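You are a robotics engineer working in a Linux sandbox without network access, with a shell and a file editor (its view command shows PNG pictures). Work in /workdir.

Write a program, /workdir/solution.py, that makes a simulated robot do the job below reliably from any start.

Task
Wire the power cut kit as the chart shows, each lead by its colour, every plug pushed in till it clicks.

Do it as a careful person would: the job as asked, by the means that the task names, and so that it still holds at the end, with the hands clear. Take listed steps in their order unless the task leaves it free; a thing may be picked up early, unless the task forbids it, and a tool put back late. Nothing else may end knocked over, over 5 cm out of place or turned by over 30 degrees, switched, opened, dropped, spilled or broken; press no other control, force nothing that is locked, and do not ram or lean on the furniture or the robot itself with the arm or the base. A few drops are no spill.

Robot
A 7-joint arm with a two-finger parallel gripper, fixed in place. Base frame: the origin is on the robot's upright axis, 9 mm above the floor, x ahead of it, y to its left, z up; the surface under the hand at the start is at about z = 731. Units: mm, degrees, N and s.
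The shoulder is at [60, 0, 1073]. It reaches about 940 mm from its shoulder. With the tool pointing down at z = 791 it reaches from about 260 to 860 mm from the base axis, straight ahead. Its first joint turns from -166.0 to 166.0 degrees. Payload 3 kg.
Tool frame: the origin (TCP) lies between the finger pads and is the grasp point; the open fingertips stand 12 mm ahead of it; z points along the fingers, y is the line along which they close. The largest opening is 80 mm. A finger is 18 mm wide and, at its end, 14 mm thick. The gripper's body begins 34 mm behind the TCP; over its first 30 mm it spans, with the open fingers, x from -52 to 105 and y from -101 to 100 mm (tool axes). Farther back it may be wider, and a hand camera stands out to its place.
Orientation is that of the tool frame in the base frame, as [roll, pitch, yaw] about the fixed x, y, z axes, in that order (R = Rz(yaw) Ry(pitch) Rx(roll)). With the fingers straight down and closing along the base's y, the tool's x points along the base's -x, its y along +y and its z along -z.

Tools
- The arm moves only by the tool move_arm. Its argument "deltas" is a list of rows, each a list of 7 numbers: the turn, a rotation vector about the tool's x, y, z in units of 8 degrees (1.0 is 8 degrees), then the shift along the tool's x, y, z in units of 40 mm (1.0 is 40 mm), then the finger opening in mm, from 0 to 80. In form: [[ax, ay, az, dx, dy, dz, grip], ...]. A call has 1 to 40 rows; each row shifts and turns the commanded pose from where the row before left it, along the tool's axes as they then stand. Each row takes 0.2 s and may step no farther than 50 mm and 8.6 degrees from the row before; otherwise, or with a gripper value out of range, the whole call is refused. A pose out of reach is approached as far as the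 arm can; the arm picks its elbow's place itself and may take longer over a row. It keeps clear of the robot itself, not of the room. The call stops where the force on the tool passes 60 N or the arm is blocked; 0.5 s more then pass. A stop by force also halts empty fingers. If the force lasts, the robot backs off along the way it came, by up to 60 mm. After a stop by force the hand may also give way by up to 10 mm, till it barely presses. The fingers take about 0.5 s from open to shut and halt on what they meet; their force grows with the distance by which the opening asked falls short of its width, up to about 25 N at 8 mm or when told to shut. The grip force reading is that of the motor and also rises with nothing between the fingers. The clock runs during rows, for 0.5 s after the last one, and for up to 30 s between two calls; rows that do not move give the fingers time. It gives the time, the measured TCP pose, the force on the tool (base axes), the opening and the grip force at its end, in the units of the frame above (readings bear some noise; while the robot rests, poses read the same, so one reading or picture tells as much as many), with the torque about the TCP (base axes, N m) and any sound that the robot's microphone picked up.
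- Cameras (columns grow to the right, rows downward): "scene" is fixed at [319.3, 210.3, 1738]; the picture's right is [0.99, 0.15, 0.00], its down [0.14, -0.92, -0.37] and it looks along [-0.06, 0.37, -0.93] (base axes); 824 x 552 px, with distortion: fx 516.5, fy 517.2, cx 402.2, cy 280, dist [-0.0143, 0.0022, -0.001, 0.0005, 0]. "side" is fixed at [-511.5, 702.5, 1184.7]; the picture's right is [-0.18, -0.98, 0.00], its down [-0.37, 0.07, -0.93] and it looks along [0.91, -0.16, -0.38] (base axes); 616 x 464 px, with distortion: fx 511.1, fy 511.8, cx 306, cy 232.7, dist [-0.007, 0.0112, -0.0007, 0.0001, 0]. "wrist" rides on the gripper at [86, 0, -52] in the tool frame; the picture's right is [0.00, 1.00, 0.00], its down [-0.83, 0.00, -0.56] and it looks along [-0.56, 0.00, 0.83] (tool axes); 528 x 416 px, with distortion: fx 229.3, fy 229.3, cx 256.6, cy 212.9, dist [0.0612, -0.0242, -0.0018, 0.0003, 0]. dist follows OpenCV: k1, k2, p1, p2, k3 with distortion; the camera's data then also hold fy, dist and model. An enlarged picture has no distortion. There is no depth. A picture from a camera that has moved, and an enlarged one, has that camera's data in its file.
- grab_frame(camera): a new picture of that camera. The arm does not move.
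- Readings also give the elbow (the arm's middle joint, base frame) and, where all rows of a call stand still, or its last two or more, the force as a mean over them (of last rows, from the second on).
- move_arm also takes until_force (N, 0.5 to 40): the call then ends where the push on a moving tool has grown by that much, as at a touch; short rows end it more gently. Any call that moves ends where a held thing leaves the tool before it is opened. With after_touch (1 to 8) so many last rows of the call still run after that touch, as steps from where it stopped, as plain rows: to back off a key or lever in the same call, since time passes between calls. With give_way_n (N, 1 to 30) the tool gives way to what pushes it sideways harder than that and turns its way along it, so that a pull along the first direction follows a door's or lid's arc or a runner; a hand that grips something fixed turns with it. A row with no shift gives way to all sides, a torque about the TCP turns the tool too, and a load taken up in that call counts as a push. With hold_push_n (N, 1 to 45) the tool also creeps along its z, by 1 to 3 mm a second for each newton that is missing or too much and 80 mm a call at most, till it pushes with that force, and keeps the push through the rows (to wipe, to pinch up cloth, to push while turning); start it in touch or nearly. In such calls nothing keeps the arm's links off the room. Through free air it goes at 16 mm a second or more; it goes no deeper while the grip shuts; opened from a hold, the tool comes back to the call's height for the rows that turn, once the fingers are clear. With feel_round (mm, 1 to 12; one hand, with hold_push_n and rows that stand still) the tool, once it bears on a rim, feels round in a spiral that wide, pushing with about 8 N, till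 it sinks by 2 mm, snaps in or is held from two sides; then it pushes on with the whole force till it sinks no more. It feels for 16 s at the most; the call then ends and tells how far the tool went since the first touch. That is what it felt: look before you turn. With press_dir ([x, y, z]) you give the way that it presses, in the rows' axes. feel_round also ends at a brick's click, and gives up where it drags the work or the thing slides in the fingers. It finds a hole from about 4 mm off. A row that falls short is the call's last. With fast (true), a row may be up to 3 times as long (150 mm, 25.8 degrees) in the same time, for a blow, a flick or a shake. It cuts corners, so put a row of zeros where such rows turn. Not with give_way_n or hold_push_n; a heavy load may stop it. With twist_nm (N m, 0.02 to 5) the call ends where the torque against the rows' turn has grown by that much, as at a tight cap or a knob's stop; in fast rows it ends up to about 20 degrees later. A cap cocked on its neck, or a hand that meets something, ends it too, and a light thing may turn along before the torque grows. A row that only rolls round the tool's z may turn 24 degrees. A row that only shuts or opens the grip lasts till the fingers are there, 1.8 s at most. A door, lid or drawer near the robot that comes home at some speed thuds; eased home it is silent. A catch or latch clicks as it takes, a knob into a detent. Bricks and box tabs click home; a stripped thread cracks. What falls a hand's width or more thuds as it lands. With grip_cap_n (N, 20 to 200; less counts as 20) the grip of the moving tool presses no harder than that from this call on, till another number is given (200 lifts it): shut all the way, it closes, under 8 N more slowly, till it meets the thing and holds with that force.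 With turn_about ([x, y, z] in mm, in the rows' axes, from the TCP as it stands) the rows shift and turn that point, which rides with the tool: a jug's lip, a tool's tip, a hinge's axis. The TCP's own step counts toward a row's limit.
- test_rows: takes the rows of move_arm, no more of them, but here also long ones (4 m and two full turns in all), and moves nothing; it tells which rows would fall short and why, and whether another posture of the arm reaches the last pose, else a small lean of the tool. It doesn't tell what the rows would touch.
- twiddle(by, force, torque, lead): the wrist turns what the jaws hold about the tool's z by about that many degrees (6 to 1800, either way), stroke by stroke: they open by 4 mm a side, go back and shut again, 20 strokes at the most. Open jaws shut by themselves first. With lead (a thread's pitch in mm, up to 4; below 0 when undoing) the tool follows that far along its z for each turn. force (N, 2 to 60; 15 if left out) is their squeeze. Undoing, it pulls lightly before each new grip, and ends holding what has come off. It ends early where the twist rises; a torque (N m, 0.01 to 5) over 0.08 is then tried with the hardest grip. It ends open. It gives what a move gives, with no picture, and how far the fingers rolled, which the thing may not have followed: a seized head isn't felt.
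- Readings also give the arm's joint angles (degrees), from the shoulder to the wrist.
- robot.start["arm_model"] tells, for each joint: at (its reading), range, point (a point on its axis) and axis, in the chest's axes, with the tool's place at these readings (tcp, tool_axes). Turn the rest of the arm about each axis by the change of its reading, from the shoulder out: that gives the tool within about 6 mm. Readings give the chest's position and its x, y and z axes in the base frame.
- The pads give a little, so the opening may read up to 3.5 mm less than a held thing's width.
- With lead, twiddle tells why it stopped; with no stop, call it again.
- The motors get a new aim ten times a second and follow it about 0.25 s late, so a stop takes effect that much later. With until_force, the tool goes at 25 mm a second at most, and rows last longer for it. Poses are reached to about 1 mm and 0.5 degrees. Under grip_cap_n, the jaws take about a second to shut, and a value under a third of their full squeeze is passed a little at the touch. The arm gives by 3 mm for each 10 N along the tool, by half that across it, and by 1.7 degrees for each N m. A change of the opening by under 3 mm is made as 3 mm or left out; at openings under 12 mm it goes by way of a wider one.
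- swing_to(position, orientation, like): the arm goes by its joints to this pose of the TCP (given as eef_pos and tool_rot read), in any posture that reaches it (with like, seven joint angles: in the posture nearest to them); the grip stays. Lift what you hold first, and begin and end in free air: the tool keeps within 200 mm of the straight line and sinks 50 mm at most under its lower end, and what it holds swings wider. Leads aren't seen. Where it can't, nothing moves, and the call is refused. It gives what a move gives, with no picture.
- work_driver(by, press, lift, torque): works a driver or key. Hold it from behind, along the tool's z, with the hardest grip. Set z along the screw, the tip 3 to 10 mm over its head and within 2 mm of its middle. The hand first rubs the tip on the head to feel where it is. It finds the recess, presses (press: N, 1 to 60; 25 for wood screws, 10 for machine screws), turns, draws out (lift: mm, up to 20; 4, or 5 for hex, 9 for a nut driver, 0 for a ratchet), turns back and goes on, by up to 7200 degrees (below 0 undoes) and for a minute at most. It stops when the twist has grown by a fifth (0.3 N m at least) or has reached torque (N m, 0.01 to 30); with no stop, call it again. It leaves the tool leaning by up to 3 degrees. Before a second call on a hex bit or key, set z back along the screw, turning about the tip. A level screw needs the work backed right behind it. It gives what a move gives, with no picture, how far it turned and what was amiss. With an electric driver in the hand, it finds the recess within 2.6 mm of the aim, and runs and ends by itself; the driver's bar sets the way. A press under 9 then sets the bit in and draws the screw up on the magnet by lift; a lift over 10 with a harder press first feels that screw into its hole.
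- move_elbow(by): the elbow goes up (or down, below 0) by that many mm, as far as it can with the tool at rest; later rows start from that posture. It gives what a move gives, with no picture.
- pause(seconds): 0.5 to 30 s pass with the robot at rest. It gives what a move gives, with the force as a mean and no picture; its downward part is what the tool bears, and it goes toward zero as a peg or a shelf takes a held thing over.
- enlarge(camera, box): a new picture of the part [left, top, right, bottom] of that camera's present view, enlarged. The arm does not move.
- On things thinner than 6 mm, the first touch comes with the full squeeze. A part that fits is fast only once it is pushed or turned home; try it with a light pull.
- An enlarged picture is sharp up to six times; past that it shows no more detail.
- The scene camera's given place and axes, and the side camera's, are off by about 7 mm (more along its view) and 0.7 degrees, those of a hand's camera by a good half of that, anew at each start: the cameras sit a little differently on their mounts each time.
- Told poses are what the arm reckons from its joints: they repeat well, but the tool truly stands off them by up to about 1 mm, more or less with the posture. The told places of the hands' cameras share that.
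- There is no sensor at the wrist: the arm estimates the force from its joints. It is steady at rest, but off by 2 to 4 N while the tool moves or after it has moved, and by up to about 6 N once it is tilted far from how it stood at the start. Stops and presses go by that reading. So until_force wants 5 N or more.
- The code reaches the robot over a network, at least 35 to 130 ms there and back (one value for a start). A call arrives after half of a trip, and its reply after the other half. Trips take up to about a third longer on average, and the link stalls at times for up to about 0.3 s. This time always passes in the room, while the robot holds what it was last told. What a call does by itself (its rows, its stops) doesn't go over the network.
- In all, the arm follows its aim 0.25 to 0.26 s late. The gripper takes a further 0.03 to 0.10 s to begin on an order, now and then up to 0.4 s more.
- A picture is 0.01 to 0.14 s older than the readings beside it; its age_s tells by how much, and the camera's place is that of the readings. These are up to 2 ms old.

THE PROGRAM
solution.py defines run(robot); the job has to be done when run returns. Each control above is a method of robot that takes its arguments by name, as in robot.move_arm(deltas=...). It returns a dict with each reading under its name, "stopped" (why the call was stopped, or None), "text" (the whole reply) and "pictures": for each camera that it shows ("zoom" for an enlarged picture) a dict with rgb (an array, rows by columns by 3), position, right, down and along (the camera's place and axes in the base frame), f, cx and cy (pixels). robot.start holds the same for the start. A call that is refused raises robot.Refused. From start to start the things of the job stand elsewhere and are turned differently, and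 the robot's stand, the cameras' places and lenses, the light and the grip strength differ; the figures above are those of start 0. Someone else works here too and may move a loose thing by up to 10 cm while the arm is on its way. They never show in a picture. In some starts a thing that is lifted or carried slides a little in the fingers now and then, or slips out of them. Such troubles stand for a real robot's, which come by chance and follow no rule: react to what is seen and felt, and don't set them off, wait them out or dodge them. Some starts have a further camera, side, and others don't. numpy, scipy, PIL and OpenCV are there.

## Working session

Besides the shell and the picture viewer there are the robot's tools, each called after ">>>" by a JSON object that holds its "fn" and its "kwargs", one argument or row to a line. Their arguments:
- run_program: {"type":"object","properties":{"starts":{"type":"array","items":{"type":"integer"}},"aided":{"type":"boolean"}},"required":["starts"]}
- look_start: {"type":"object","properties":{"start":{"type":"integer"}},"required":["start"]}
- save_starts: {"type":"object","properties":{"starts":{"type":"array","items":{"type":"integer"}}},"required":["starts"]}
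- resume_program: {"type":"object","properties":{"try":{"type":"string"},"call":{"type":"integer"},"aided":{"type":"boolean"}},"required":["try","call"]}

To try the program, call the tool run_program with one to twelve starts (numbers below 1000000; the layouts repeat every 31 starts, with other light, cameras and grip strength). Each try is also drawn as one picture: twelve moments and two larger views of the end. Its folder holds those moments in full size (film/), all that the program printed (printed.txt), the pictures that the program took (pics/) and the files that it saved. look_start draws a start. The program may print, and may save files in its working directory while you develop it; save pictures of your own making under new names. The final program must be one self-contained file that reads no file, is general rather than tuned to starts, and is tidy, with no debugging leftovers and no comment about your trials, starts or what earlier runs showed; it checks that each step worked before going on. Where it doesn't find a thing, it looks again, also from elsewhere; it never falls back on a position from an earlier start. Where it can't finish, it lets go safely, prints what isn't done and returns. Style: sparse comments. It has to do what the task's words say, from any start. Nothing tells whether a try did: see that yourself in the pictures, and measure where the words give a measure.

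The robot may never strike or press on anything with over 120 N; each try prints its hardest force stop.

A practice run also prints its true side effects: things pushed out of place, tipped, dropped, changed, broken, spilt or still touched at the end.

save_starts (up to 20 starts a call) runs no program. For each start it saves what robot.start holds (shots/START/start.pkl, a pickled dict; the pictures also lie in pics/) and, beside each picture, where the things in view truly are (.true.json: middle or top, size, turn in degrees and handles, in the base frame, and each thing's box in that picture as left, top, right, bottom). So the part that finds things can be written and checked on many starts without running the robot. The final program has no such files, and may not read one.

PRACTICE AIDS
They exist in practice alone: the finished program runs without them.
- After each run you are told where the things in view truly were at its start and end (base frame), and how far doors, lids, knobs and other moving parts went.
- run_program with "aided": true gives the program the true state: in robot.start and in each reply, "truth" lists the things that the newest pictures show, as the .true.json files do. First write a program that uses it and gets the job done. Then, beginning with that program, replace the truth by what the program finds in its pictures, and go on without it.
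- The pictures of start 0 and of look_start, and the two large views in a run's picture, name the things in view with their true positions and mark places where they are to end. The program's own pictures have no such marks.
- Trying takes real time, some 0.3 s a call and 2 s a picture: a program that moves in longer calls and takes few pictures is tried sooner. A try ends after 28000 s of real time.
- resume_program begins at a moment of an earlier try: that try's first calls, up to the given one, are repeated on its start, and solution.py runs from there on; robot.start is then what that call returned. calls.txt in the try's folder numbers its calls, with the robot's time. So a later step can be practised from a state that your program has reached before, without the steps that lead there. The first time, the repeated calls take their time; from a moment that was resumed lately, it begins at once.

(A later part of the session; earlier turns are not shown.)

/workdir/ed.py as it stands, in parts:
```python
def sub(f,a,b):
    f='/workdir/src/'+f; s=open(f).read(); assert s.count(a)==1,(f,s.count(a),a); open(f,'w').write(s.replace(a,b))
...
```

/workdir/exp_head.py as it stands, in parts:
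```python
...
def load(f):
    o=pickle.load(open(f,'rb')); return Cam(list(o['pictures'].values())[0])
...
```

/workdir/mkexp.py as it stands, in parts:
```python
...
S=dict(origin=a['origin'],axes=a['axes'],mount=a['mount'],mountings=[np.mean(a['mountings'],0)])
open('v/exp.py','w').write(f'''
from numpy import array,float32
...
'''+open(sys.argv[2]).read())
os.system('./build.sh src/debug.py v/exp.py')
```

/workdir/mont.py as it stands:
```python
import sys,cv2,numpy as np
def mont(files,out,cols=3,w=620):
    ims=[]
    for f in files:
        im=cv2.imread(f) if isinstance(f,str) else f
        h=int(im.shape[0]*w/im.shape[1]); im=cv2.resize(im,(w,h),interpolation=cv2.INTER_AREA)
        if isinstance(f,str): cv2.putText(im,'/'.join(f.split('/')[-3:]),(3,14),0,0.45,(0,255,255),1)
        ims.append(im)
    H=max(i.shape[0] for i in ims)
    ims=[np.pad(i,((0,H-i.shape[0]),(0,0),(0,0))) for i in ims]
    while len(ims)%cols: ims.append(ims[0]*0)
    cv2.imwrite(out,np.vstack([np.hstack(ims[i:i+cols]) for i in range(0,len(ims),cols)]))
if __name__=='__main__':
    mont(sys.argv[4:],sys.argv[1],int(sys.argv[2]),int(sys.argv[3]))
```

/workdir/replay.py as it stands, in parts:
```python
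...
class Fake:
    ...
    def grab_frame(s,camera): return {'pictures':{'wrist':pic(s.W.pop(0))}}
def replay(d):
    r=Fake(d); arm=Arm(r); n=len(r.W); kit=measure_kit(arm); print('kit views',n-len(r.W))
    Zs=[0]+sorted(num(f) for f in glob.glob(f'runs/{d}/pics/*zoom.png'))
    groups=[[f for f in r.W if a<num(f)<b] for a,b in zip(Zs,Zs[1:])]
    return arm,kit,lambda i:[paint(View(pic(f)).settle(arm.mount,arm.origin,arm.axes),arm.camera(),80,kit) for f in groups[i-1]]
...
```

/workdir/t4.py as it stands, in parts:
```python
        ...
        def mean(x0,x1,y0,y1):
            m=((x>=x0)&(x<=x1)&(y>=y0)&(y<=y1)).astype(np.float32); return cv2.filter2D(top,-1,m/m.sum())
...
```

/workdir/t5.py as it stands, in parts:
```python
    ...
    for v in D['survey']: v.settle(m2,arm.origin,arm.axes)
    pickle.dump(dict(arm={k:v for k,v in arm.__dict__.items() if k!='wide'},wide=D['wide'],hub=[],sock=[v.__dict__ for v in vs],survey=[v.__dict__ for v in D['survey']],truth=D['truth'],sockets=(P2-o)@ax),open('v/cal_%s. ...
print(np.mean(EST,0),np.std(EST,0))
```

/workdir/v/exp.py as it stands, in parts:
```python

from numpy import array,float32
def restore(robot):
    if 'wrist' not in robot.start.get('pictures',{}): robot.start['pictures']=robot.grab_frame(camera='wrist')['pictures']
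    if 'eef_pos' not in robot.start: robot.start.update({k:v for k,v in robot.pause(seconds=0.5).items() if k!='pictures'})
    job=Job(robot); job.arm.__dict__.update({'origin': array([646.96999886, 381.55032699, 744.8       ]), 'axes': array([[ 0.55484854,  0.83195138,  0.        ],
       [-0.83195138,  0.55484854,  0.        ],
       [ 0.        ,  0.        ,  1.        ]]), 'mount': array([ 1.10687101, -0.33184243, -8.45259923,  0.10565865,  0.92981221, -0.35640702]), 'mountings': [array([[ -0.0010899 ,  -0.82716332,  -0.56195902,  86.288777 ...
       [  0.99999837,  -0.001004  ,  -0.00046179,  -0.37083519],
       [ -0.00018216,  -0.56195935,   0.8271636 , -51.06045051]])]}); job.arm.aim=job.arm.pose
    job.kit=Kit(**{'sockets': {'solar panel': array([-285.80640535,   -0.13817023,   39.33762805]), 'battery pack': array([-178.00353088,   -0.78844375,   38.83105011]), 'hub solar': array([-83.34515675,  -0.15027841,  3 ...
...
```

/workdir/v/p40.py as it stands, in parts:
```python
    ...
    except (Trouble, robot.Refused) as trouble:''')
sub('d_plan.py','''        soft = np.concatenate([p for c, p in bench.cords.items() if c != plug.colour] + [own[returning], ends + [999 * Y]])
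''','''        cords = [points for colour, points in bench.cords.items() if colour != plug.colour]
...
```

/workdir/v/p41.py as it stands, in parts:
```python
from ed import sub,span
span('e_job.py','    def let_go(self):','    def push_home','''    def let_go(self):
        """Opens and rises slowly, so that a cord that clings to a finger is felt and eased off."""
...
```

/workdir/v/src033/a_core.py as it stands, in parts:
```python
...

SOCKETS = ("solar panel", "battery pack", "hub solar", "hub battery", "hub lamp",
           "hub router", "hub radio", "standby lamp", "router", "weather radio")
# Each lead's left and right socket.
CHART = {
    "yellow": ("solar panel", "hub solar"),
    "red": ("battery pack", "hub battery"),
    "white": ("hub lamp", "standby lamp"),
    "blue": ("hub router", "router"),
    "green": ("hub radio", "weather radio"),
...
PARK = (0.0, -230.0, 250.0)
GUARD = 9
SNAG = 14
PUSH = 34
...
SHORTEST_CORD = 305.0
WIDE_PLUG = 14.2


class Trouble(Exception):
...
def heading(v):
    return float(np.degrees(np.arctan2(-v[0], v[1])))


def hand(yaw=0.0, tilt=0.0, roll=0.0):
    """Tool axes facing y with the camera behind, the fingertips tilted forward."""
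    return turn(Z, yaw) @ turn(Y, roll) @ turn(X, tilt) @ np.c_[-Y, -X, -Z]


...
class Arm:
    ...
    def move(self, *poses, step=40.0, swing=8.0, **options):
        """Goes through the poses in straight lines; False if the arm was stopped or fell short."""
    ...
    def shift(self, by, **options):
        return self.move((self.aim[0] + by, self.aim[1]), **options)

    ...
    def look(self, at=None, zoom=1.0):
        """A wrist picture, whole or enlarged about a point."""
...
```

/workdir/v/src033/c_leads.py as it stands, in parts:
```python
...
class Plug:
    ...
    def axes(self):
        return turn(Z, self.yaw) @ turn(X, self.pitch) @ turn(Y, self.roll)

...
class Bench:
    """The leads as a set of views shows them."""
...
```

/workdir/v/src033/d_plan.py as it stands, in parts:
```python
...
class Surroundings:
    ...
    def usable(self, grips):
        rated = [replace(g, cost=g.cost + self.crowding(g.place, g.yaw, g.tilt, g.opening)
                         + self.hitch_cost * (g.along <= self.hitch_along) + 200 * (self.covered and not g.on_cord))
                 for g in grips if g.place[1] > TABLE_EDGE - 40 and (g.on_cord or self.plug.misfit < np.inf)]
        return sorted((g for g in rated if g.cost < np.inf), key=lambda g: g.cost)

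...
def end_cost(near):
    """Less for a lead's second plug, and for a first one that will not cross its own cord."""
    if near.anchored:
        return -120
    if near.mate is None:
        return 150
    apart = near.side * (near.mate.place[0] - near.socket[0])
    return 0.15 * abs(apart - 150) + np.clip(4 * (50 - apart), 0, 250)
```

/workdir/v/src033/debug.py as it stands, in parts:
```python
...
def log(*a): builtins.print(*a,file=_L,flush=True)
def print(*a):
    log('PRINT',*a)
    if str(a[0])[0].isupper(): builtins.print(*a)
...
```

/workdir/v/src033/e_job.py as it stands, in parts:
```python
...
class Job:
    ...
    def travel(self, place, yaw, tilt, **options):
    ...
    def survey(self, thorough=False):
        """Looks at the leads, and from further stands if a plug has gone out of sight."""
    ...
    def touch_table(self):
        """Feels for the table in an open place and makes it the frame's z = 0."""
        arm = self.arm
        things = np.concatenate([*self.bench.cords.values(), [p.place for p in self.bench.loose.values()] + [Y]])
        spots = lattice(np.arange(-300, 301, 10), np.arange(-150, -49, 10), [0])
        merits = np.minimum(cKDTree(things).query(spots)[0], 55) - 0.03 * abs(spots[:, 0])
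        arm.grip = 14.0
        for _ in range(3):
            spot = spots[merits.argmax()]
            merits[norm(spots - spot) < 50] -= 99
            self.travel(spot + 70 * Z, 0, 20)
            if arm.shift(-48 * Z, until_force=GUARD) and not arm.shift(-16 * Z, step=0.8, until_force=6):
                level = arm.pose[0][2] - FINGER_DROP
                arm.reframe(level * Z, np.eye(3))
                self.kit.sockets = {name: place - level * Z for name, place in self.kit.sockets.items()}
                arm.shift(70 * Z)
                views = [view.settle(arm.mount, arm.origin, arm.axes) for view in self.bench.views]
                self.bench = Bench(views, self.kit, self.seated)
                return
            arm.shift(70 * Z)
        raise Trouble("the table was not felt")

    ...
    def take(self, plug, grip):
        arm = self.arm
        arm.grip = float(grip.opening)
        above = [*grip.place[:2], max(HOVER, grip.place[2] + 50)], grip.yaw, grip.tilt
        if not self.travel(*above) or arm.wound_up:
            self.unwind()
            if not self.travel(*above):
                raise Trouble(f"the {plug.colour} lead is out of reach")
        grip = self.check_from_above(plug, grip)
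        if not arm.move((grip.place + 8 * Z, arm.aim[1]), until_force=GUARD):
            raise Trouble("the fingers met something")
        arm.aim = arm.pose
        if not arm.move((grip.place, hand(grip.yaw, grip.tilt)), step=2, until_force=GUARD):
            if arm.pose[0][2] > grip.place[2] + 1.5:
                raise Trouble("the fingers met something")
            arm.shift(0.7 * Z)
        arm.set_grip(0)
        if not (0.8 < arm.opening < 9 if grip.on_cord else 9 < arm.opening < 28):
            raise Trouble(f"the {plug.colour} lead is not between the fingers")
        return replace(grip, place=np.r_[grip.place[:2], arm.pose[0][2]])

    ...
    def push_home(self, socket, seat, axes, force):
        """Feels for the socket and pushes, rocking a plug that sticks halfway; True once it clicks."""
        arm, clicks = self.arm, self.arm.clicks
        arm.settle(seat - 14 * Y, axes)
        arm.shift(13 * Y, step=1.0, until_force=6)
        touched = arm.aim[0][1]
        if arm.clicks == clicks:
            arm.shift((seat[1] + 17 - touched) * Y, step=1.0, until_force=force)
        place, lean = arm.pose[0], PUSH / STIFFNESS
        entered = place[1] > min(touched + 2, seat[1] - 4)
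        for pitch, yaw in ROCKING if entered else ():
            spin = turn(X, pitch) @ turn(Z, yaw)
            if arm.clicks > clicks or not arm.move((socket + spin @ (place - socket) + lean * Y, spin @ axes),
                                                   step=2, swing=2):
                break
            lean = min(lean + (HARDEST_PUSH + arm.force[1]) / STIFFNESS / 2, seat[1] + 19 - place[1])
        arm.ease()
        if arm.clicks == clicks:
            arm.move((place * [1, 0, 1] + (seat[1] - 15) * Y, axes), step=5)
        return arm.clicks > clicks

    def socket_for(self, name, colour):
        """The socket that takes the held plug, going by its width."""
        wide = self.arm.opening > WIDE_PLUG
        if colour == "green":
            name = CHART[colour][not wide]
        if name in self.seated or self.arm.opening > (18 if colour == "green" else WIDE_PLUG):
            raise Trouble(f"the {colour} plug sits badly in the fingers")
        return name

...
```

View /workdir/v/a.jpg

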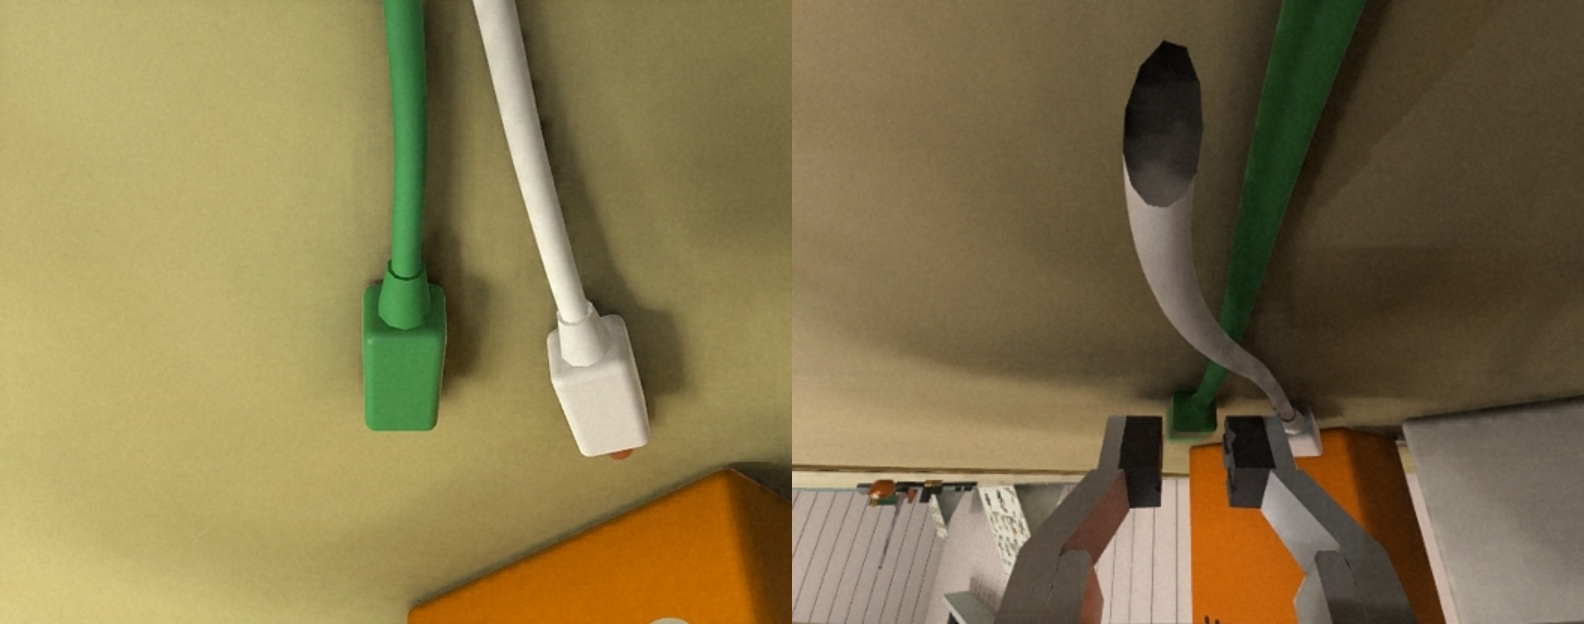

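```bash
cd /workdir; cat off.py
```

```text
import glob,pickle,json,sys,time
exec(''.join(open(f).read() for f in sorted(glob.glob('/workdir/src/[a-z]_*.py'))))
from mont import mont
np.set_printoptions(precision=2,suppress=True,linewidth=200)
def mkview(d):
    v=View.__new__(View); v.__dict__.update(d); return v
def loadrun(f):
    D=pickle.load(open(f,'rb')); arm=Arm.__new__(Arm); arm.__dict__.update(D['arm']); arm.wide=mkview(D['wide'])
    for k in ('hub','sock','survey'): D[k]=[mkview(d).settle(arm.mount,arm.origin,arm.axes) for d in D[k]]
    return arm,D
def true_plugs(arm,truth):
    out=[]
    for t in truth:
        if 'plug' in t['name']:
            g=turn(Z,t['yaw'])@Y@arm.axes
            if g[1]<0: g=-g
            out.append((t['name'].split()[0],(np.array(t['centre'])-arm.origin)@arm.axes,g,t['size']))
    return out
PAL=dict(yellow=(0,255,255),red=(0,0,255),white=(255,255,255),blue=(255,120,0),green=(0,200,0))
def drawmap(cords,plugs,label='',truth=(),k=1.0):
    im=np.zeros((int(370*k),int(1000*k),3),np.uint8)
    P=lambda p:(int((p[0]+500)*k),int((70-p[1])*k))
    cv2.line(im,P((-500,0)),P((500,0)),(90,90,90))
    for c,L in cords.items():
        for p in L: cv2.circle(im,P(p),1,PAL[c],-1); cv2.circle(im,P((p[0],p[2]+4)),0,PAL[c],-1)
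    for p in plugs:
        q=p.points(np.array([[-1,-1,0],[-1,1,0],[0,1.8,0],[1,1,0],[1,-1,0]]))
        cv2.polylines(im,[np.array([P(a) for a in q])],True,PAL[p.colour])
    cv2.putText(im,label,(3,20),0,.6,(255,0,255),2)
    return im
def loadbench(f,analyse=True):
    D=pickle.load(open(f,'rb')); arm=Arm.__new__(Arm); arm.__dict__.update(D['arm']); arm.wide=mkview(D['wide'])
    kit=Kit(**D['kit']); vs=[]
    for d in D['views']:
        d['rgb']=cv2.imdecode(d['rgb'],1); v=mkview(d); vs.append(paint(v,arm.camera(),80,kit) if analyse else v)
    return arm,kit,vs,D
def savedmap(f,k=1.0):
    D=pickle.load(open(f,'rb'))
    P=[Plug(**p) for p in D['loose'].values()]+[Plug([c for c in CHART if n in CHART[c]][0],D['kit']['sockets'][n]-12*Y,0) for n in D['seated']]
    return drawmap(D['cords'],P,f.split('/')[-2]+' '+f[-6:-4],k=k)
```

```bash
cd /workdir && cat src/c_leads.py
```

```text
# ---------------------------------------------------------------- finding the leads

# Hue, the hue's leeway and the least saturation.
HUES = {"yellow": (48, 14, 0.52), "red": (0, 20, 0.45), "blue": (220, 30, 0.35), "green": (135, 35, 0.3)}
LAYER_SCALE = 100


def backdrop(logs, usable, size):
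    """The table's smooth colour with the leads left out."""
    weight = usable & (norm(logs - np.median(logs[usable], 0)) < 0.6)
    for leeway in (0.3, 0.18, 0.12, 0.0):
        stack = np.dstack([logs, np.ones_like(weight)]).astype(np.float32) * (weight[..., None] + np.float32(1e-3))
        small = cv2.GaussianBlur(cv2.resize(stack, None, fx=0.25, fy=0.25, interpolation=cv2.INTER_AREA),
                                 (0, 0), size / 4)
        smooth = cv2.resize(small[..., :3] / small[..., 3:], logs.shape[1::-1])
        weight = usable & (norm(logs - smooth) < leeway)
    return smooth


def paint(view, camera, opening, kit):
    """Gives the view, for each colour, the pixels' depth within its outline and their weight."""
    rays = view.rays(np.indices(view.rgb.shape[1::-1]).T)
    spots, fronts = meet(view.place, rays, 2, 0.0), meet(view.place, rays, 1, 0.0)
    tips = meet(camera.place, rays @ view.axes @ camera.axes.T, 2, 12.0)
    left, right = kit.ends
    clear = ((spots[..., 1] < -3) | (np.maximum(spots, fronts)[..., 0] < left)
             | (np.minimum(spots, fronts)[..., 0] > right))
    clear &= (rays[..., 2] < -0.1) & ((tips[..., 0] > 17) | (abs(tips[..., 1]) < opening / 2 - 5))
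    rgb = cv2.GaussianBlur((view.rgb / kit.white).astype(np.float32), (0, 0), 0.6) + 2
    hue, saturation, _ = cv2.split(cv2.cvtColor(rgb, cv2.COLOR_RGB2HSV))
    masks = {c: (abs(wrap(hue - h)) < leeway) & (saturation > s) for c, (h, leeway, s) in HUES.items()}
    logs = np.log(rgb)
    table = backdrop(logs, clear & (spots[..., 1] > TABLE_EDGE) & (saturation < 0.45), view.focal[0] * 0.06)
    gain, tint = logs - table, table.mean(2, keepdims=True) - table
    greyer = (cv2.GaussianBlur(gain, (0, 0), 0.8) * tint).sum(2) / ((tint ** 2).sum(2) + 0.004) > 0.5
    fringe = ndimage.binary_dilation(masks["blue"] | masks["green"], iterations=3)
    masks["white"] = (saturation < 0.25) & (gain.mean(2) > np.where(greyer & ~fringe, -0.45, 0.15))
    covered = np.any(list(masks.values()), 0)
    view.layers = {}
    for colour, mask in masks.items():
        inner, outer = (cv2.distanceTransform(m.astype(np.uint8), cv2.DIST_L2, 5)
                        for m in (mask | ~clear, ~(mask & clear)))
        depth = np.clip(np.where(mask, inner - 0.5, 0.5 - outer), -300, 300)
        weight = clear * np.where(covered & ~mask, 0.2, 1)
        view.layers[colour] = np.round(LAYER_SCALE * np.dstack([depth, weight])).astype(np.int16)
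    return view


def within(view, colour, points):
    """How many mm the points lie within that colour's outline in the view, and how sure that is."""
    got = sample(view.layers[colour], view.project(points)) / LAYER_SCALE
    return got[..., 0] * ((points - view.place) @ view.axes[:, 2]) / view.focal[0], got[..., 1]


def field(views, colour, points, floor=-4.0):
    """The points' mean depth within that colour's outlines."""
    total, weights = 0.0, 0.0
    for view in views:
        depth, weight = within(view, colour, points)
        total, weights = total + weight * np.clip(depth, floor, 7.5), weights + weight
    return np.where(weights > 1.5, total / (weights + 1e-6), floor)


def carve(views, colour):
    """Points along the middle of the lead of that colour, and its half thickness there."""
    points = lattice(np.arange(-640, 640, 8.0), np.arange(-340, 60, 8.0), np.arange(3.3, 64, 8.0))
    points = points[(points[:, 1] < 0) | (points[:, 2] < 24)]
    points = points[field(views, colour, points, -14) > -4]
    points = (points[:, None] + lattice(*[(-3, -1, 1, 3)] * 3)).reshape(-1, 3)
    depths = field(views, colour, points, -6)
    points, depths = points[depths > 0.6], depths[depths > 0.6]
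    merits = (depths - 0.012 * points[:, 2]).astype(np.float32)
    wins = np.zeros(len(points))
    for view in views:
        depth, weight = within(view, colour, points)
        seen = (depth > 0.7) & (weight > 0.9)
        u, v = view.project(points[seen]).round().astype(int).T
        best = np.zeros(view.rgb.shape[:2], np.float32)
        np.maximum.at(best, (v, u), merits[seen])
        wins[seen] += merits[seen] > cv2.dilate(best, np.ones((3, 3)))[v, u] - 0.25
    return points[wins > 1], depths[wins > 1]


@dataclass
class Plug:
    """A plug's body: its axes are its width, the way it points and its height."""
    colour: str
    place: np.ndarray
    yaw: float
    pitch: float = 0.0
    roll: float = 0.0
    width: float = 13.0
    length: float = 25.0
    height: float = 11.6
    misfit: float = 0.0

    @property
    def axes(self):
        return turn(Z, self.yaw) @ turn(X, self.pitch) @ turn(Y, self.roll)

    def points(self, corners):
        return self.place + corners * [self.width, self.length, self.height] / 2 @ self.axes.T


EDGES = np.concatenate([np.roll(lattice((-0.7, 0.7), (-1, 1), (-1, 1)), k, 1) for k in range(3)]
                       + [lattice((-1, 1), (0,), (-1, 1))])


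def fit_plug(views, plug):
    """Fits the body's box to its outlines."""
    def posed(v):
        return Plug(plug.colour, v[:3], *v[3:9])

    def misfit(v):
        points = posed(v).points(EDGES)
        parts = [(within(view, plug.colour, points[rim])[0] - v[9] * 230 / view.focal[0]) * weight
                 for view, rim, weight in rims]
        prior = (v[2:] - [v[8] / 2, v[3], 0, 0, *PLUG_SIZE, 0]) / [1.0, 1, 4, 3, *spread, 0.5]
        return np.r_[2 * np.arctan(np.concatenate(parts) / 2), prior]

    spread = (1.5, 1.0, 0.4) if plug.colour == "green" else (0.2, 0.5, 0.2)
    guess = np.r_[plug.place, plug.yaw, plug.pitch, plug.roll, *PLUG_SIZE, 0]
    for _ in range(2):
        plug, rims = posed(guess), []
        for view in views:
            facing = (abs(EDGES) == 1) & (EDGES * ((view.place - plug.points(EDGES)) @ plug.axes) > 0)
            rim = facing.sum(1) == 1
            weight = within(view, plug.colour, plug.points(EDGES[rim] * 1.2))[1]
            weight *= within(view, plug.colour, plug.points(EDGES[rim]))[1]
            if weight.sum() > 3:
                rims.append((view, rim, weight / np.hypot(0.3, 0.4 * norm(plug.place - view.place) / view.focal[0])))
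        if len(rims) < 2:
            return replace(plug, misfit=np.inf)
        solved = least_squares(misfit, guess, jac=lambda v: slopes(misfit, v, [0.3] * 3 + [2] * 3 + [0.3] * 4),
                               max_nfev=12)
        guess = solved.x
        if norm(guess[:3] - plug.place) > 25:
            return replace(plug, misfit=np.inf)
    if abs(guess[4] + 1) < 5.5 and guess[2] < 8.2:
        guess[[2, 4]] = PLUG_SIZE[2] / 2, 0
    return replace(posed(guess), misfit=abs(solved.fun[:-8]).sum() / sum(r[2].sum() for r in rims))


def slopes(function, at, steps):
    return np.transpose([(function(at + s) - function(at - s)) / (2 * s.sum()) for s in np.diag(steps)])


def find_plugs(views, colour, points, depths, count):
    """Fits plugs to the thickest places of a carved lead."""
    plugs, depths = [], depths.copy()
    while len(plugs) < count and len(depths) and depths.max() > 3.8:
        thick = (norm(points - points[depths.argmax()]) < 13) & (depths > 0.8 * depths.max())
        place = points[thick].mean(0)
        yaws = np.arange(-180, 180, 6)
        ways = np.array([turn(Z, yaw) @ Y for yaw in yaws])
        along = field(views, colour, place + ways[:, None] * np.array([-28, -23, -18, -14, -9, 9, 21, 26])[:, None])
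        yaw = yaws[(along[:, :6].sum(1) + 2 * along[:, 5] - 0.3 * along[:, 6:].sum(1)).argmax()]
        plugs.append(fit_plug(views, Plug(colour, place, yaw)))
        offset = (points - place) @ turn(Z, yaw)
        depths[norm(offset / [13, 24, 30]) < 1] = 0
    return plugs


def follow(start, way, points):
    line = [start + 12 * way, start + 20 * way]
    for _ in range(45):
        for step in (8, 14, 20, 28, 36):
            near = norm((points - line[-1] - step * way) * [1, 1, 0.6]) < 3 + 0.4 * step
            near &= (points - line[-1]) @ way > 3
            if near.any():
                line.append(points[near].mean(0))
                way = unit(line[-1] - line[-3])
                break
    return line


def trace(plug, points):
    """Follows the cord from the plug: its points, each with its heading and distance to the plug."""
    back = -plug.axes[:, 1]
    line = follow(plug.place, back, points)
    ways = unit(points[abs(norm(points - plug.place) - 35) < 10] - plug.place)
    if len(line) < 6 and (ways @ back > 0.4).any():
        line = max(line, follow(plug.place, ways[(ways @ back).argmax()], points), key=len)
    lengths = np.cumsum(norm(np.diff(line, axis=0)))
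    return [(p, heading(a - b), s) for a, p, b, s in zip(line, line[1:], line[2:], lengths)]


class Bench:
    """The leads as a set of views shows them."""

    def __init__(self, views, kit, seated):
        self.views, self.kit = views, kit
        self.cords, self.loose, self.seated = {}, {}, {}
        for colour, names in CHART.items():
            points, depths = carve(views, colour)
            depths[points[:, 1] < TABLE_EDGE - 12 + 0.3 * points[:, 2]] = 0
            free = [name for name in names if name not in seated]
            for name in set(names) - set(free):
                self.seated[name] = Plug(colour, kit.seat(name), 0.0)
                depths[norm(points - kit.seat(name)) < 28] = 0
            plugs = find_plugs(views, colour, points, depths, len(free))
            self.cords[colour] = points
            self.loose.update(self.assign(plugs, free, points))
        for colour, points in self.cords.items():
            keep = cKDTree(points).query_ball_point(points, 16, return_length=True) > 3
            for plug in self.loose.values():
                pin = plug.place + 17 * plug.axes[:, 1]
                keep &= norm((points - plug.place)[:, :2]) > 14 if plug.colour == colour else True
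                keep &= norm(points - pin) > 6 if colour == "white" else True
            self.cords[colour] = points[keep]
        self.hidden = set(SOCKETS) - set(self.plugs)
        self.infer_hidden_plugs()

    @property
    def plugs(self):
        return {**self.seated, **self.loose}

    @staticmethod
    def assign(plugs, names, cord):
        """Pairs a lead's plugs with its sockets: the hub's USB plug is wider, else left goes to left."""
        def leftness(plug):
            loop = cord[norm(cord - plug.place) < 220].mean(0) - plug.place
            return unit(loop) @ plug.axes[:, 0] + (0.3 * (plug.width - 13) if plug.colour == "green" else 0)

        if len(plugs) == 1 and leftness(plugs[0]) < 0:
            names = names[::-1]
        return zip(names, sorted(plugs, key=leftness, reverse=True))

    def infer_hidden_plugs(self):
        """A plug that is not seen is taken to lie at the far end of its cord."""
        for colour, names in CHART.items():
            points = self.cords[colour]
            for name, mate in permutations(names):
                if name in self.hidden and mate not in self.hidden and len(points) > 30:
                    tree = cKDTree(points)
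                    far = dijkstra(tree.sparse_distance_matrix(tree, 36), indices=tree.query(self.plugs[mate].place)[1])
                    end = points[np.where(np.isfinite(far), far, 0).argmax()]
                    end, before = (points[norm(points - end) < radius].mean(0) for radius in (12, 50))
                    way = unit((end - before) * [1, 1, 0])
                    self.loose[name] = Plug(colour, end + 16 * way, heading(way), misfit=np.inf)

    def line(self, colour):
        runs = [np.array([p.place + 20 * p.axes[:, 1], p.place] + [q for q, _, _ in trace(p, self.cords[colour])])
                for p in self.plugs.values() if p.colour == colour]
        return np.concatenate([np.linspace(r[:-1], r[1:], 12).reshape(-1, 3) for r in runs] + [np.zeros((0, 3))])

    @cached_property
    def crossings(self):
        """For each upper and lower colour, the places where the one lies over the other."""
        lines, found = {colour: self.line(colour) for colour in COLOURS}, {}
        for a, b in combinations(COLOURS, 2):
            gaps, nearest = cKDTree(lines[b][:, :2]).query(lines[a][:, :2])
            on_a, on_b = lines[a][gaps < 2], lines[b][nearest[gaps < 2]]
            tops = np.maximum(on_a, on_b)
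            votes = field(self.views, a, tops) - field(self.views, b, tops) + (on_a - on_b)[:, 2]
            close = norm(tops[:, None] - tops) < 15
            votes = close @ votes / close.sum(1)
            found[a, b], found[b, a] = tops[votes > 1], tops[votes < -1]
        return found
```

```bash
cd /workdir && cat > t21.py <<'E'
from replay import *
arm,kit,get=replay('035_start374')
seated={'solar panel','hub solar','battery pack','hub battery','hub router','router','hub radio'}
b=Bench(get(8),kit,seated)
P=(np.array([661.2, 378.7, 762.3])-arm.origin)@arm.axes; R=arm.axes.T@Rotation.from_euler('xyz',[179.8, 29.2, -177.3],degrees=True).as_matrix()
print(P,heading(R[:,1])-90,{n:(p.place.round(1),round(p.yaw),round(p.pitch),round(p.roll),round(p.width,1)) for n,p in b.loose.items()})
for c in('white','green'):
    q=(b.cords[c]-P)@R; w=b.cords[c]
    for x in range(-20,130,8):
        m=(abs(q[:,0]-x)<4)&(abs(q[:,1])<50)
        if m.any(): print(c,q[m].mean(0),w[m].mean(0))
E
python3 t21.py
```

```text
kit views 10
[297.56 -81.21  21.76] -51.22900482914559 {'standby lamp': (array([293.8, -45.2,   5.8]), -29, 0, -3, np.float64(12.5)), 'weather radio': (array([308. , -75.5,   5.8]), -51, 0, 1, np.float64(11.2)), 'hub lamp': (array([191.1,  -9.2,   6. ]), -30, 0, 0, 13.0)}
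white [ 6.11 22.86 12.09] [283.67 -63.     8.3 ]
white [12.28 19.97 10.06] [280.5  -69.25   7.05]
white [20.93 15.93  6.53] [275.8 -78.2   5.9]
white [27.45 13.56  3.44] [271.67 -84.56   5.41]
white [35.84 10.1  -0.37] [266.67 -93.     4.63]
white [43.96  7.16 -4.54] [ 261.4 -101.     4.3]
white [52.02  3.59 -9.06] [ 256.43 -109.57    4.3 ]
white [ 59.2    1.25 -13.46] [ 251.33 -116.67    4.63]
white [ 67.66  -1.23 -18.19] [ 245.33 -124.67    4.63]
white [ 76.27  -2.91 -22.96] [ 238.71 -132.14    4.59]
white [ 85.32  -3.07 -27.97] [ 230.75 -138.75    4.55]
white [ 91.77  -1.51 -31.06] [ 224.2 -142.     4.1]
white [100.42   1.25 -36.46] [ 214.54 -146.23    4.61]
white [108.06   5.52 -41.25] [ 204.85 -148.54    5.07]
white [116.19  12.07 -45.75] [ 193.5  -149.25    5.05]
white [124.25  21.78 -51.35] [ 179.8  -147.8     6.03]
green [11.54 -2.25  8.97] [294.5 -86.5   8.3]
green [19.4  -1.69  6.87] [288.  -91.    6.3]
green [28.4  -1.75  1.84] [280.  -97.5   6.3]
green [35.48 -1.83 -1.1 ] [ 274.11 -102.33    5.41]
green [43.65 -2.5  -4.97] [ 267.5 -108.5    4.8]
green [52.79 -3.81 -8.74] [ 260.67 -115.67    3.63]
green [ 60.16  -4.69 -12.65] [ 254.71 -121.57    3.44]
green [ 67.28  -5.86 -16.85] [ 249.   -127.67    3.63]
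green [ 76.22  -7.2  -21.47] [ 242.  -135.     3.3]
green [ 84.57  -7.35 -25.76] [ 234.78 -141.      2.97]
green [ 92.01  -6.54 -30.61] [ 227.36 -145.91    3.57]
green [ 99.38  -4.26 -34.85] [ 219.31 -149.46    3.68]
green [107.1   -0.47 -40.31] [ 209.6 -152.4    4.7]
green [116.19   5.97 -45.52] [ 197.4  -153.93    4.83]
green [124.12  12.61 -49.68] [ 186.26 -154.37    4.62]
```

```bash
cd /workdir && for r in 016 019 020 023 026 027 033 035; do echo $r $(cat runs/${r}_*/log.txt runs/${r}_*/printed.txt 2>/dev/null | grep -c "fingers met") $(ls -d runs/${r}_* | wc -l); done; grep -h "passed its limit" runs/0*/log.txt | cut -c1-260 | head -30; grep -c "fingers met" runs/0{19,20,23,27}*/log.txt runs/0{26,33,35}*/printed.txt | grep -v ":0"
```

```text
016 0 8
019 0 8
020 2 12
023 1 11
026 1 12
027 0 4
033 1 12
035 3 12
   #335 461s 4  [   6.5 -112.9  132.2] y9.2 t-5.4 F [ 15.    9.1 -10.2] o 80.1 STOP stops so far: 1, the hardest at 72 N | stopped in row 4: the force on the tool passed its limit at 72 N (the readings are from after the stop); the commanded pose is now the me
   #367 545s 10  [  84.7 -137.7  101.5] y69.6 t1.7 F [-4.1 18.2 -8.2] o 37.5 STOP stops so far: 1, the hardest at 72 N | stopped in row 2: the force on the tool passed its limit at 72 N (the readings are from after the stop); the commanded pose is now the meas
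   #369 548s 11  [  77.3 -118.8  136.3] y20.1 t-7.3 F [16.9 10.8 -9.1] o 73.2 STOP stops so far: 2, the hardest at 72 N | stopped in row 9: the force on the tool passed its limit at 62 N (the readings are from after the stop); the commanded pose is now the mea
   #1344 1935s 2 {'until_force': 9} [ 119.4 -107.6   21.9] y-169.2 t-0.8 F [ 1.1  0.1 -1.1] o 2.5 STOP stops so far: 1, the hardest at 60 N | stopped in row 2: the force on the tool passed its limit at 60 N (the readings are from after the stop); the commanded
   #137 175s 13  [315.4 -29.8  47.8] y0.2 t36.8 F [-3.8 -3.7  6.3] o 12.2 J-6,64,43,139 STOP heard: snap | stops so far: 1, the hardest at 61 N | stopped in row 13: the force on the tool passed its limit at 61 N (the readings are from after the stop); the comm
runs/020_start149/log.txt:1
runs/020_start154/log.txt:1
runs/023_start186/log.txt:1
runs/026_start321/printed.txt:1
runs/033_start363/printed.txt:1
runs/035_start367/printed.txt:1
runs/035_start374/printed.txt:2
```

```bash
cd /workdir && cat > mkexp2.py <<'E'
# mkexp2.py run body.py -> solution.py with restore(robot) from a replayed non-debug try
from replay import *
import os
f='v/cal_%s.pkl'%sys.argv[1]
if not os.path.exists(f):
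    arm,kit,get=replay(sys.argv[1]); pickle.dump((dict(origin=arm.origin,axes=arm.axes,mount=arm.mount,mountings=[np.mean(arm.mountings,0)]),kit.__dict__),open(f,'wb'))
S,K=pickle.load(open(f,'rb'))
np.set_printoptions(precision=8)
open('v/exp.py','w').write(f'''
from numpy import array,float32
def restore(robot,left):
    if 'wrist' not in robot.start.get('pictures',{{}}): robot.start['pictures']=robot.grab_frame(camera='wrist')['pictures']
    if 'eef_pos' not in robot.start: robot.start.update({{k:v for k,v in robot.pause(seconds=0.5).items() if k!='pictures'}})
    job=Job(robot); job.arm.__dict__.update({S!r}); job.arm.aim=job.arm.pose
    job.kit=Kit(**{K!r}); job.seated=set(SOCKETS)-set(left)
    return job
'''+open(sys.argv[2]).read())
os.system('./build.sh src/debug.py v/exp.py')
E
cat > v/body.py <<'E'
def run(robot):
    job=restore(robot,['hub lamp','standby lamp','weather radio']); arm=job.arm
    arm.grip=17.8
    p,R=arm.pose; log(p)
    for step,force in [(0.7,6)]*3+[(2,9)]*3:
        arm.shift((15.5-arm.aim[0][2])*Z,step=step,until_force=force)
        arm.look()
        arm.move((p,R),step=4,until_force=9)
        p=p+1.5*R[:,1]
        arm.move((p,R),step=4,until_force=9)
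E
python3 mkexp2.py 035_start374 v/body.py
```

```text
kit views 10
```

>>> {"fn": "resume_program", "kwargs": {
  "try": "035_start374",
  "call": 413
}}

```text
start 374: the program ran to its end; ended at 567 s after 25 calls; force stops 0; side effects: none; picture: runs/041_start374/film.png
truly, at the start (base frame, mm): yellow lead middle [273.0, 600.0, 746.0]; yellow plug middle [253.0, 700.0, 749.0], turned -32.0 degrees; yellow plug middle [358.0, 668.0, 749.0], turned -5.0 degrees; red lead middle [31.0, 600.0, 735.0]; red plug middle [52.0, 728.0, 749.0], turned -20.0 degrees; red plug middle [130.0, 601.0, 751.0], turned -46.0 degrees; white lead middle [584.0, 410.0, 746.0]; white plug middle [637.0, 522.0, 749.0], turned -48.0 degrees; white plug middle [676.0, 411.0, 749.0], turned -44.0 degrees; blue lead middle [478.0, 412.0, 746.0]; blue plug middle [464.0, 521.0, 749.0], turned -11.0 degrees; blue plug middle [513.0, 481.0, 749.0], turned 20.0 degrees; green lead middle [739.0, 243.0, 746.0]; green plug middle [672.0, 306.0, 749.0], turned 20.0 degrees; green plug middle [737.0, 350.0, 749.0], turned 24.0 degrees
truly, at the end (base frame, mm): yellow lead middle [265.0, 655.0, 765.0]; yellow plug middle [229.0, 780.0, 781.0], turned -36.0 degrees; yellow plug middle [397.0, 655.0, 781.0], turned -36.0 degrees; red lead middle [319.0, 603.0, 762.0]; red plug middle [317.0, 714.0, 781.0], turned -36.0 degrees; red plug middle [429.0, 632.0, 780.0], turned -36.0 degrees; white lead middle [574.0, 427.0, 746.0]; white plug middle [637.0, 522.0, 749.0], turned -49.0 degrees; white plug middle [680.0, 410.0, 749.0], turned -69.0 degrees; blue lead middle [519.0, 466.0, 764.0]; blue plug middle [493.0, 586.0, 781.0], turned -36.0 degrees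; blue plug middle [644.0, 477.0, 781.0], turned -36.0 degrees; green lead middle [532.0, 430.0, 755.0]; green plug middle [525.0, 563.0, 781.0], turned -36.0 degrees; green plug middle [667.0, 384.0, 749.0], turned -85.0 degrees
```

```bash
cd /workdir && cut -c1-230 runs/041_start374/log.txt
```

```text
[298.7 -82.9  26.5]
   #1 547s 16 {'until_force': 6} [297.3 -82.   22.1] y-51.2 t29.3 F [-0.5 -2.9  2. ] o 17.8 J63,56,-28,30,5,18 STOP 
   #3 548s 2 {'until_force': 9} [299.3 -84.1  25.6] y-51.2 t29.2 F [-0.6 -1.3  0.2] o 17.8 J63,56,-29,30,5,18  
   #4 550s 1 {'until_force': 9} [299.9 -82.5  26.2] y-51.3 t28.8 F [-0.6 -2.1 -1.1] o 17.8 J64,56,-30,29,6,18  
   #5 552s 16 {'until_force': 6} [299.4 -82.1  23.1] y-51.3 t28.8 F [ 0.4 -0.8  1.5] o 17.8 J63,56,-29,29,6,18 STOP 
   #7 552s 1 {'until_force': 9} [298.1 -81.9  26. ] y-51.3 t28.9 F [ 0.5 -0.7  0.5] o 17.8 J63,56,-29,30,6,18  
   #8 553s 1 {'until_force': 9} [297.4 -81.2  26. ] y-51.3 t28.9 F [ 1.2 -0.5 -0.2] o 17.8 J63,56,-29,30,6,18  
   #9 555s 16 {'until_force': 6} [297.3 -80.8  23.1] y-51.2 t28.9 F [ 2.4 -2.1  1.2] o 17.8 J63,56,-29,30,6,18 STOP 
   #11 556s 1 {'until_force': 9} [296.9 -80.8  26.1] y-51.7 t29.4 F [ 0.4 -1.1 -0.5] o 17.8 J64,56,-30,30,6,19  
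   #12 557s 1 {'until_force': 9} [295.3 -80.   26.1] y-51.7 t29.4 F [ 0.6 -2.  -1. ] o 17.8 J64,56,-30,30,6,19  
   #13 559s 6 {'until_force': 9} [295.2 -79.6  22.9] y-51.6 t29.5 F [-0.8 -0.1  1.3] o 17.8 J64,57,-30,30,5,19 STOP 
   #15 560s 1 {'until_force': 9} [296.3 -79.3  25.6] y-51.1 t29.0 F [-0.1 -2.6  0.4] o 17.8 J63,56,-29,29,6,18  
   #16 560s 1 {'until_force': 9} [296.  -78.2  25.9] y-51.1 t29.0 F [-0.  -2.  -0.4] o 17.8 J63,56,-29,29,6,19  
   #17 562s 6 {'until_force': 9} [295.3 -78.3  23.3] y-51.0 t29.0 F [-0.5 -4.7 -0.5] o 17.8 J63,56,-29,29,6,19 STOP 
   #19 563s 1 {'until_force': 9} [295.3 -78.2  25.8] y-51.6 t28.9 F [ 0.5 -2.2 -2.4] o 17.8 J64,56,-30,29,7,20  
   #20 564s 1 {'until_force': 9} [293.9 -76.6  25.7] y-51.5 t28.9 F [ 0.7 -2.6 -1.8] o 17.8 J65,57,-30,29,7,20  
   #21 565s 6 {'until_force': 9} [294.4 -77.   23.6] y-51.6 t29.1 F [ 1.1 -3.4  1.2] o 17.8 J64,57,-30,29,6,20 STOP 
   #23 566s 1 {'until_force': 9} [293.6 -77.1  25.9] y-51.5 t29.1 F [ 1.3 -2.5  0.8] o 17.8 J64,57,-30,29,7,20  
   #24 567s 1 {'until_force': 9} [292.6 -76.1  26.2] y-51.5 t29.1 F [ 1.7 -1.3 -0.3] o 17.8 J65,57,-30,29,7,20  
```

```bash
cd /workdir && cat > v/p43.py <<'E'
from ed import *
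sub('a_core.py','GUARD = 9\n','TOUCH = 6\nGUARD = 9\n')
sub('a_core.py','WIDE_PLUG = 14.2\n','WIDE_PLUG = 14.2\nWIDEST_PLUG = 18.0\n')
sub('e_job.py','step=0.8, until_force=6)','step=0.8, until_force=TOUCH)')
sub('e_job.py','step=1.0, until_force=6)','step=1.0, until_force=TOUCH)')
sub('e_job.py','grip.place + 8 * Z, arm.aim[1])','grip.place + 12 * Z, arm.aim[1])')
sub('e_job.py','hand(grip.yaw, grip.tilt)), step=2, until_force=GUARD)','hand(grip.yaw, grip.tilt)), step=0.8, until_force=TOUCH)')
sub('e_job.py','''        """The socket that takes the held plug, going by its width."""
        wide = self.arm.opening > WIDE_PLUG
        if colour == "green":
            name = CHART[colour][not wide]
        if name in self.seated or self.arm.opening > (18 if colour == "green" else WIDE_PLUG):
''','''        """The socket that takes the held plug, going by its width; a round plug may stay on its edge at need."""
        wide, may_be_wide = self.arm.opening > WIDE_PLUG, self.attempts[name, "plug in"] > 1
        if colour == "green":
            name, may_be_wide = CHART[colour][not wide], True
        if name in self.seated or self.arm.opening > (WIDEST_PLUG if may_be_wide else WIDE_PLUG):
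''')
sub('d_plan.py','''    """Less for a lead's second plug, and for a first one that will not cross its own cord."""
    if near.anchored:
        return -120
    if near.mate is None:
        return 150
''','''    """Less for a lead's second plug, a hidden one, and a first one that will not cross its own cord."""
    if near.anchored or not near.plug.seen:
        return -120
    if near.mate is None or not near.mate.seen:
        return 250
''')
sub('d_plan.py','(g.on_cord or self.plug.misfit < np.inf)]','(g.on_cord or self.plug.seen)]')
sub('c_leads.py','''    misfit: float = 0.0

''','''    misfit: float = 0.0

    @property
    def seen(self):
        return self.misfit < np.inf

''')
E
PYTHONPATH=. python3 v/p43.py && cat > v/body.py <<'E'
def run(robot):
    job=restore(robot,['hub lamp']); arm=job.arm
    job.attempts['hub lamp','plug in']=1
    for i in range(4):
        job.survey(); job.step()
        if len(job.seated)==10: break
    job.travel(PARK,0,0)
E
python3 mkexp2.py 035_start374 v/body.py
```

```text
(no output)
```

>>> {"fn": "resume_program", "kwargs": {
  "try": "035_start374",
  "call": 896
}}

```text
start 374: the program ran to its end; ended at 1243 s after 39 calls; force stops 0; side effects: none; picture: runs/042_start374/film.png
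truly, at the start (base frame, mm): yellow lead middle [273.0, 600.0, 746.0]; yellow plug middle [253.0, 700.0, 749.0], turned -32.0 degrees; yellow plug middle [358.0, 668.0, 749.0], turned -5.0 degrees; red lead middle [31.0, 600.0, 735.0]; red plug middle [52.0, 728.0, 749.0], turned -20.0 degrees; red plug middle [130.0, 601.0, 751.0], turned -46.0 degrees; white lead middle [584.0, 410.0, 746.0]; white plug middle [637.0, 522.0, 749.0], turned -48.0 degrees; white plug middle [676.0, 411.0, 749.0], turned -44.0 degrees; blue lead middle [478.0, 412.0, 746.0]; blue plug middle [464.0, 521.0, 749.0], turned -11.0 degrees; blue plug middle [513.0, 481.0, 749.0], turned 20.0 degrees; green lead middle [739.0, 243.0, 746.0]; green plug middle [672.0, 306.0, 749.0], turned 20.0 degrees; green plug middle [737.0, 350.0, 749.0], turned 24.0 degrees
truly, at the end (base frame, mm): yellow lead middle [265.0, 655.0, 765.0]; yellow plug middle [229.0, 780.0, 781.0], turned -36.0 degrees; yellow plug middle [397.0, 655.0, 781.0], turned -36.0 degrees; red lead middle [319.0, 603.0, 762.0]; red plug middle [317.0, 714.0, 781.0], turned -36.0 degrees; red plug middle [429.0, 632.0, 780.0], turned -36.0 degrees; white lead middle [474.0, 499.0, 776.0]; white plug middle [461.0, 609.0, 780.0], turned -37.0 degrees; white plug middle [587.0, 516.0, 781.0], turned -35.0 degrees; blue lead middle [510.0, 480.0, 764.0]; blue plug middle [493.0, 586.0, 780.0], turned -36.0 degrees; blue plug middle [643.0, 477.0, 781.0], turned -38.0 degrees; green lead middle [570.0, 440.0, 771.0]; green plug middle [525.0, 563.0, 781.0], turned -34.0 degrees; green plug middle [716.0, 423.0, 781.0], turned -44.0 degrees
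```

```bash
cd /workdir && grep -v "o 80" runs/042_start374/log.txt | sed 's/stops so far: 1, the hardest at 110 N//; s/J[-0-9,]* //' | cut -c1-200 | head -70
```

```text
survey
   #2 1189s 1  [ 430.9 -214.7  164.7] y-0.2 t7.8 F [-1.6 -1.3 -1.4] o 79.9  
   #4 1191s 4  [ 323.7 -115.4  169.7] y-0.4 t-9.9 F [ 0.3 -3.7 -1.5] o 79.9  
   #6 1192s 4  [ 214.9 -214.6  164.8] y0.1 t8.0 F [ 0.2 -2.   0.1] o 79.9  
   #8 1194s 4  [ 108.  -113.8  169.8] y-0.3 t-10.2 F [-0.4 -2.   0.4] o 79.9  
   #10 1196s 4  [   0.8 -213.4  164.7] y-0.1 t7.7 F [ 0.7 -1.5 -1. ] o 79.9  
   #12 1199s 4  [-106.4 -114.1  170. ] y-0.3 t-10.0 F [ 0.6 -1.4 -2. ] o 79.9  
   #14 1200s 4  [-214.5 -214.   165.3] y-0.0 t7.9 F [ 0.5 -1.9 -0.8] o 79.9  
   #16 1202s 4  [-322.2 -113.5  169.4] y-0.0 t-10.4 F [ 0.3 -1.5 -1.9] o 79.9  
   #19 1204s 4  [-429.9 -213.3  165.5] y-0.2 t7.8 F [ 0.5 -1.9 -2. ] o 79.9  
BENCH 1 9 views 1 loose 9 seated
sockets [[-287.2 -177.7  -78.6  -39.3   -0.1   39.2   78.8  157.2  226.2  318. ]
 [   1.8    0.    -0.3   -0.4    0.     0.4    0.3    1.2    1.     0.5]
 [  38.9   38.8   39.    39.    39.    38.9   39.1   39.1   39.1   39.7]] mount [-3.7  3.9  1.2 -0.3  0.1  0.1]
choose
CHOSE hub lamp white [  3.6 -74.7   9.9] yaw 6 pitch -2 roll 4 w 12.5 mis 0.71 | grip [  4.9 -86.6  19.8] yaw 6 tilt 28 o 25 cost 10   
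take
   #22 1208s 11  [  5.2 -85.7  84.8] y6.1 t27.9 F [-0.3 -3.5 -1.4] o 24.8  
ABOVE shift [0.  0.6 0. ]
   #24 1210s 2 {'until_force': 9} [  5.9 -84.8  31.2] y5.9 t27.9 F [-0.8 -3.4 -1.5] o 24.8  
   #25 1214s 15 {'until_force': 6} [  4.  -86.3  21. ] y5.9 t27.9 F [-0.2 -2.1 -2.3] o 24.8  
   #26 1215s 1  [  3.9 -86.3  21. ] y5.9 t27.9 F [-0.3 -2.  -2.2] o 14.4  
plug_in hub lamp
   #27 1217s 2 {'until_force': 14} [  3.8 -86.2  69.2] y5.9 t27.8 F [ 0.9 -3.7 -2.3] o 14.4  
   #28 1220s 1 {'until_force': 14} [ -1.6 -49.   69.3] y-0.1 t29.9 F [-0.4 -2.5 -2.5] o 14.4  
   #29 1221s 1 {'until_force': 14} [ -0.7 -43.3  52.2] y0.0 t30.0 F [ 1.5 -1.6 -0.5] o 14.4  
   #30 1222s 1  [ -0.2 -38.9  52. ] y-0.1 t30.0 F [ 2.3 -3.2 -0.5] o 14.4  
   #31 1222s 1  [ -0.3 -38.8  52.4] y0.0 t30.0 F [ 2.4 -3.1 -0.6] o 14.4  
   #32 1223s 1  [ -0.1 -38.8  51.2] y0.0 t30.0 F [ 1.9 -2.2 -0.3] o 14.4  
   #33 1226s 14 {'until_force': 6} [  0.5 -30.3  49.3] y-0.1 t29.9 F [ 1.9  0.8 -4.8] o 14.4 STOP 
   #34 1230s 23 {'until_force': 34} [  0.6 -24.1  49.7] y-0.3 t29.0 F [ 2.1 -5.6 -1.9] o 14.4 STOP heard: snap | 
PUSH [  0.3 -24.9  51.1] True
let_go
   #35 1232s 1  [  0.6 -24.1  49.8] y-0.3 t28.9 F [-0.3 -2.6 -0.2] o 22.6  
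   #36 1234s 1 {'until_force': 9} [  0.1 -34.5  69.7] y0.2 t30.0 F [ 0.7 -1.5 -1.8] o 22.6  
   #37 1234s 1  [ -0.1 -34.4  69.6] y0.2 t30.0 F [ 0.4 -1.4 -2.1] o 36.6  
   #38 1241s 4 {'until_force': 9} [  0.9 -59.9 220.6] y0.2 t30.0 F [ 0.5 -2.7 -3.3] o 36.6  
   #39 1242s 4  [   1.  -232.5  247.2] y0.2 t1.4 F [-0.4 -0.6 -1.7] o 36.6  
```

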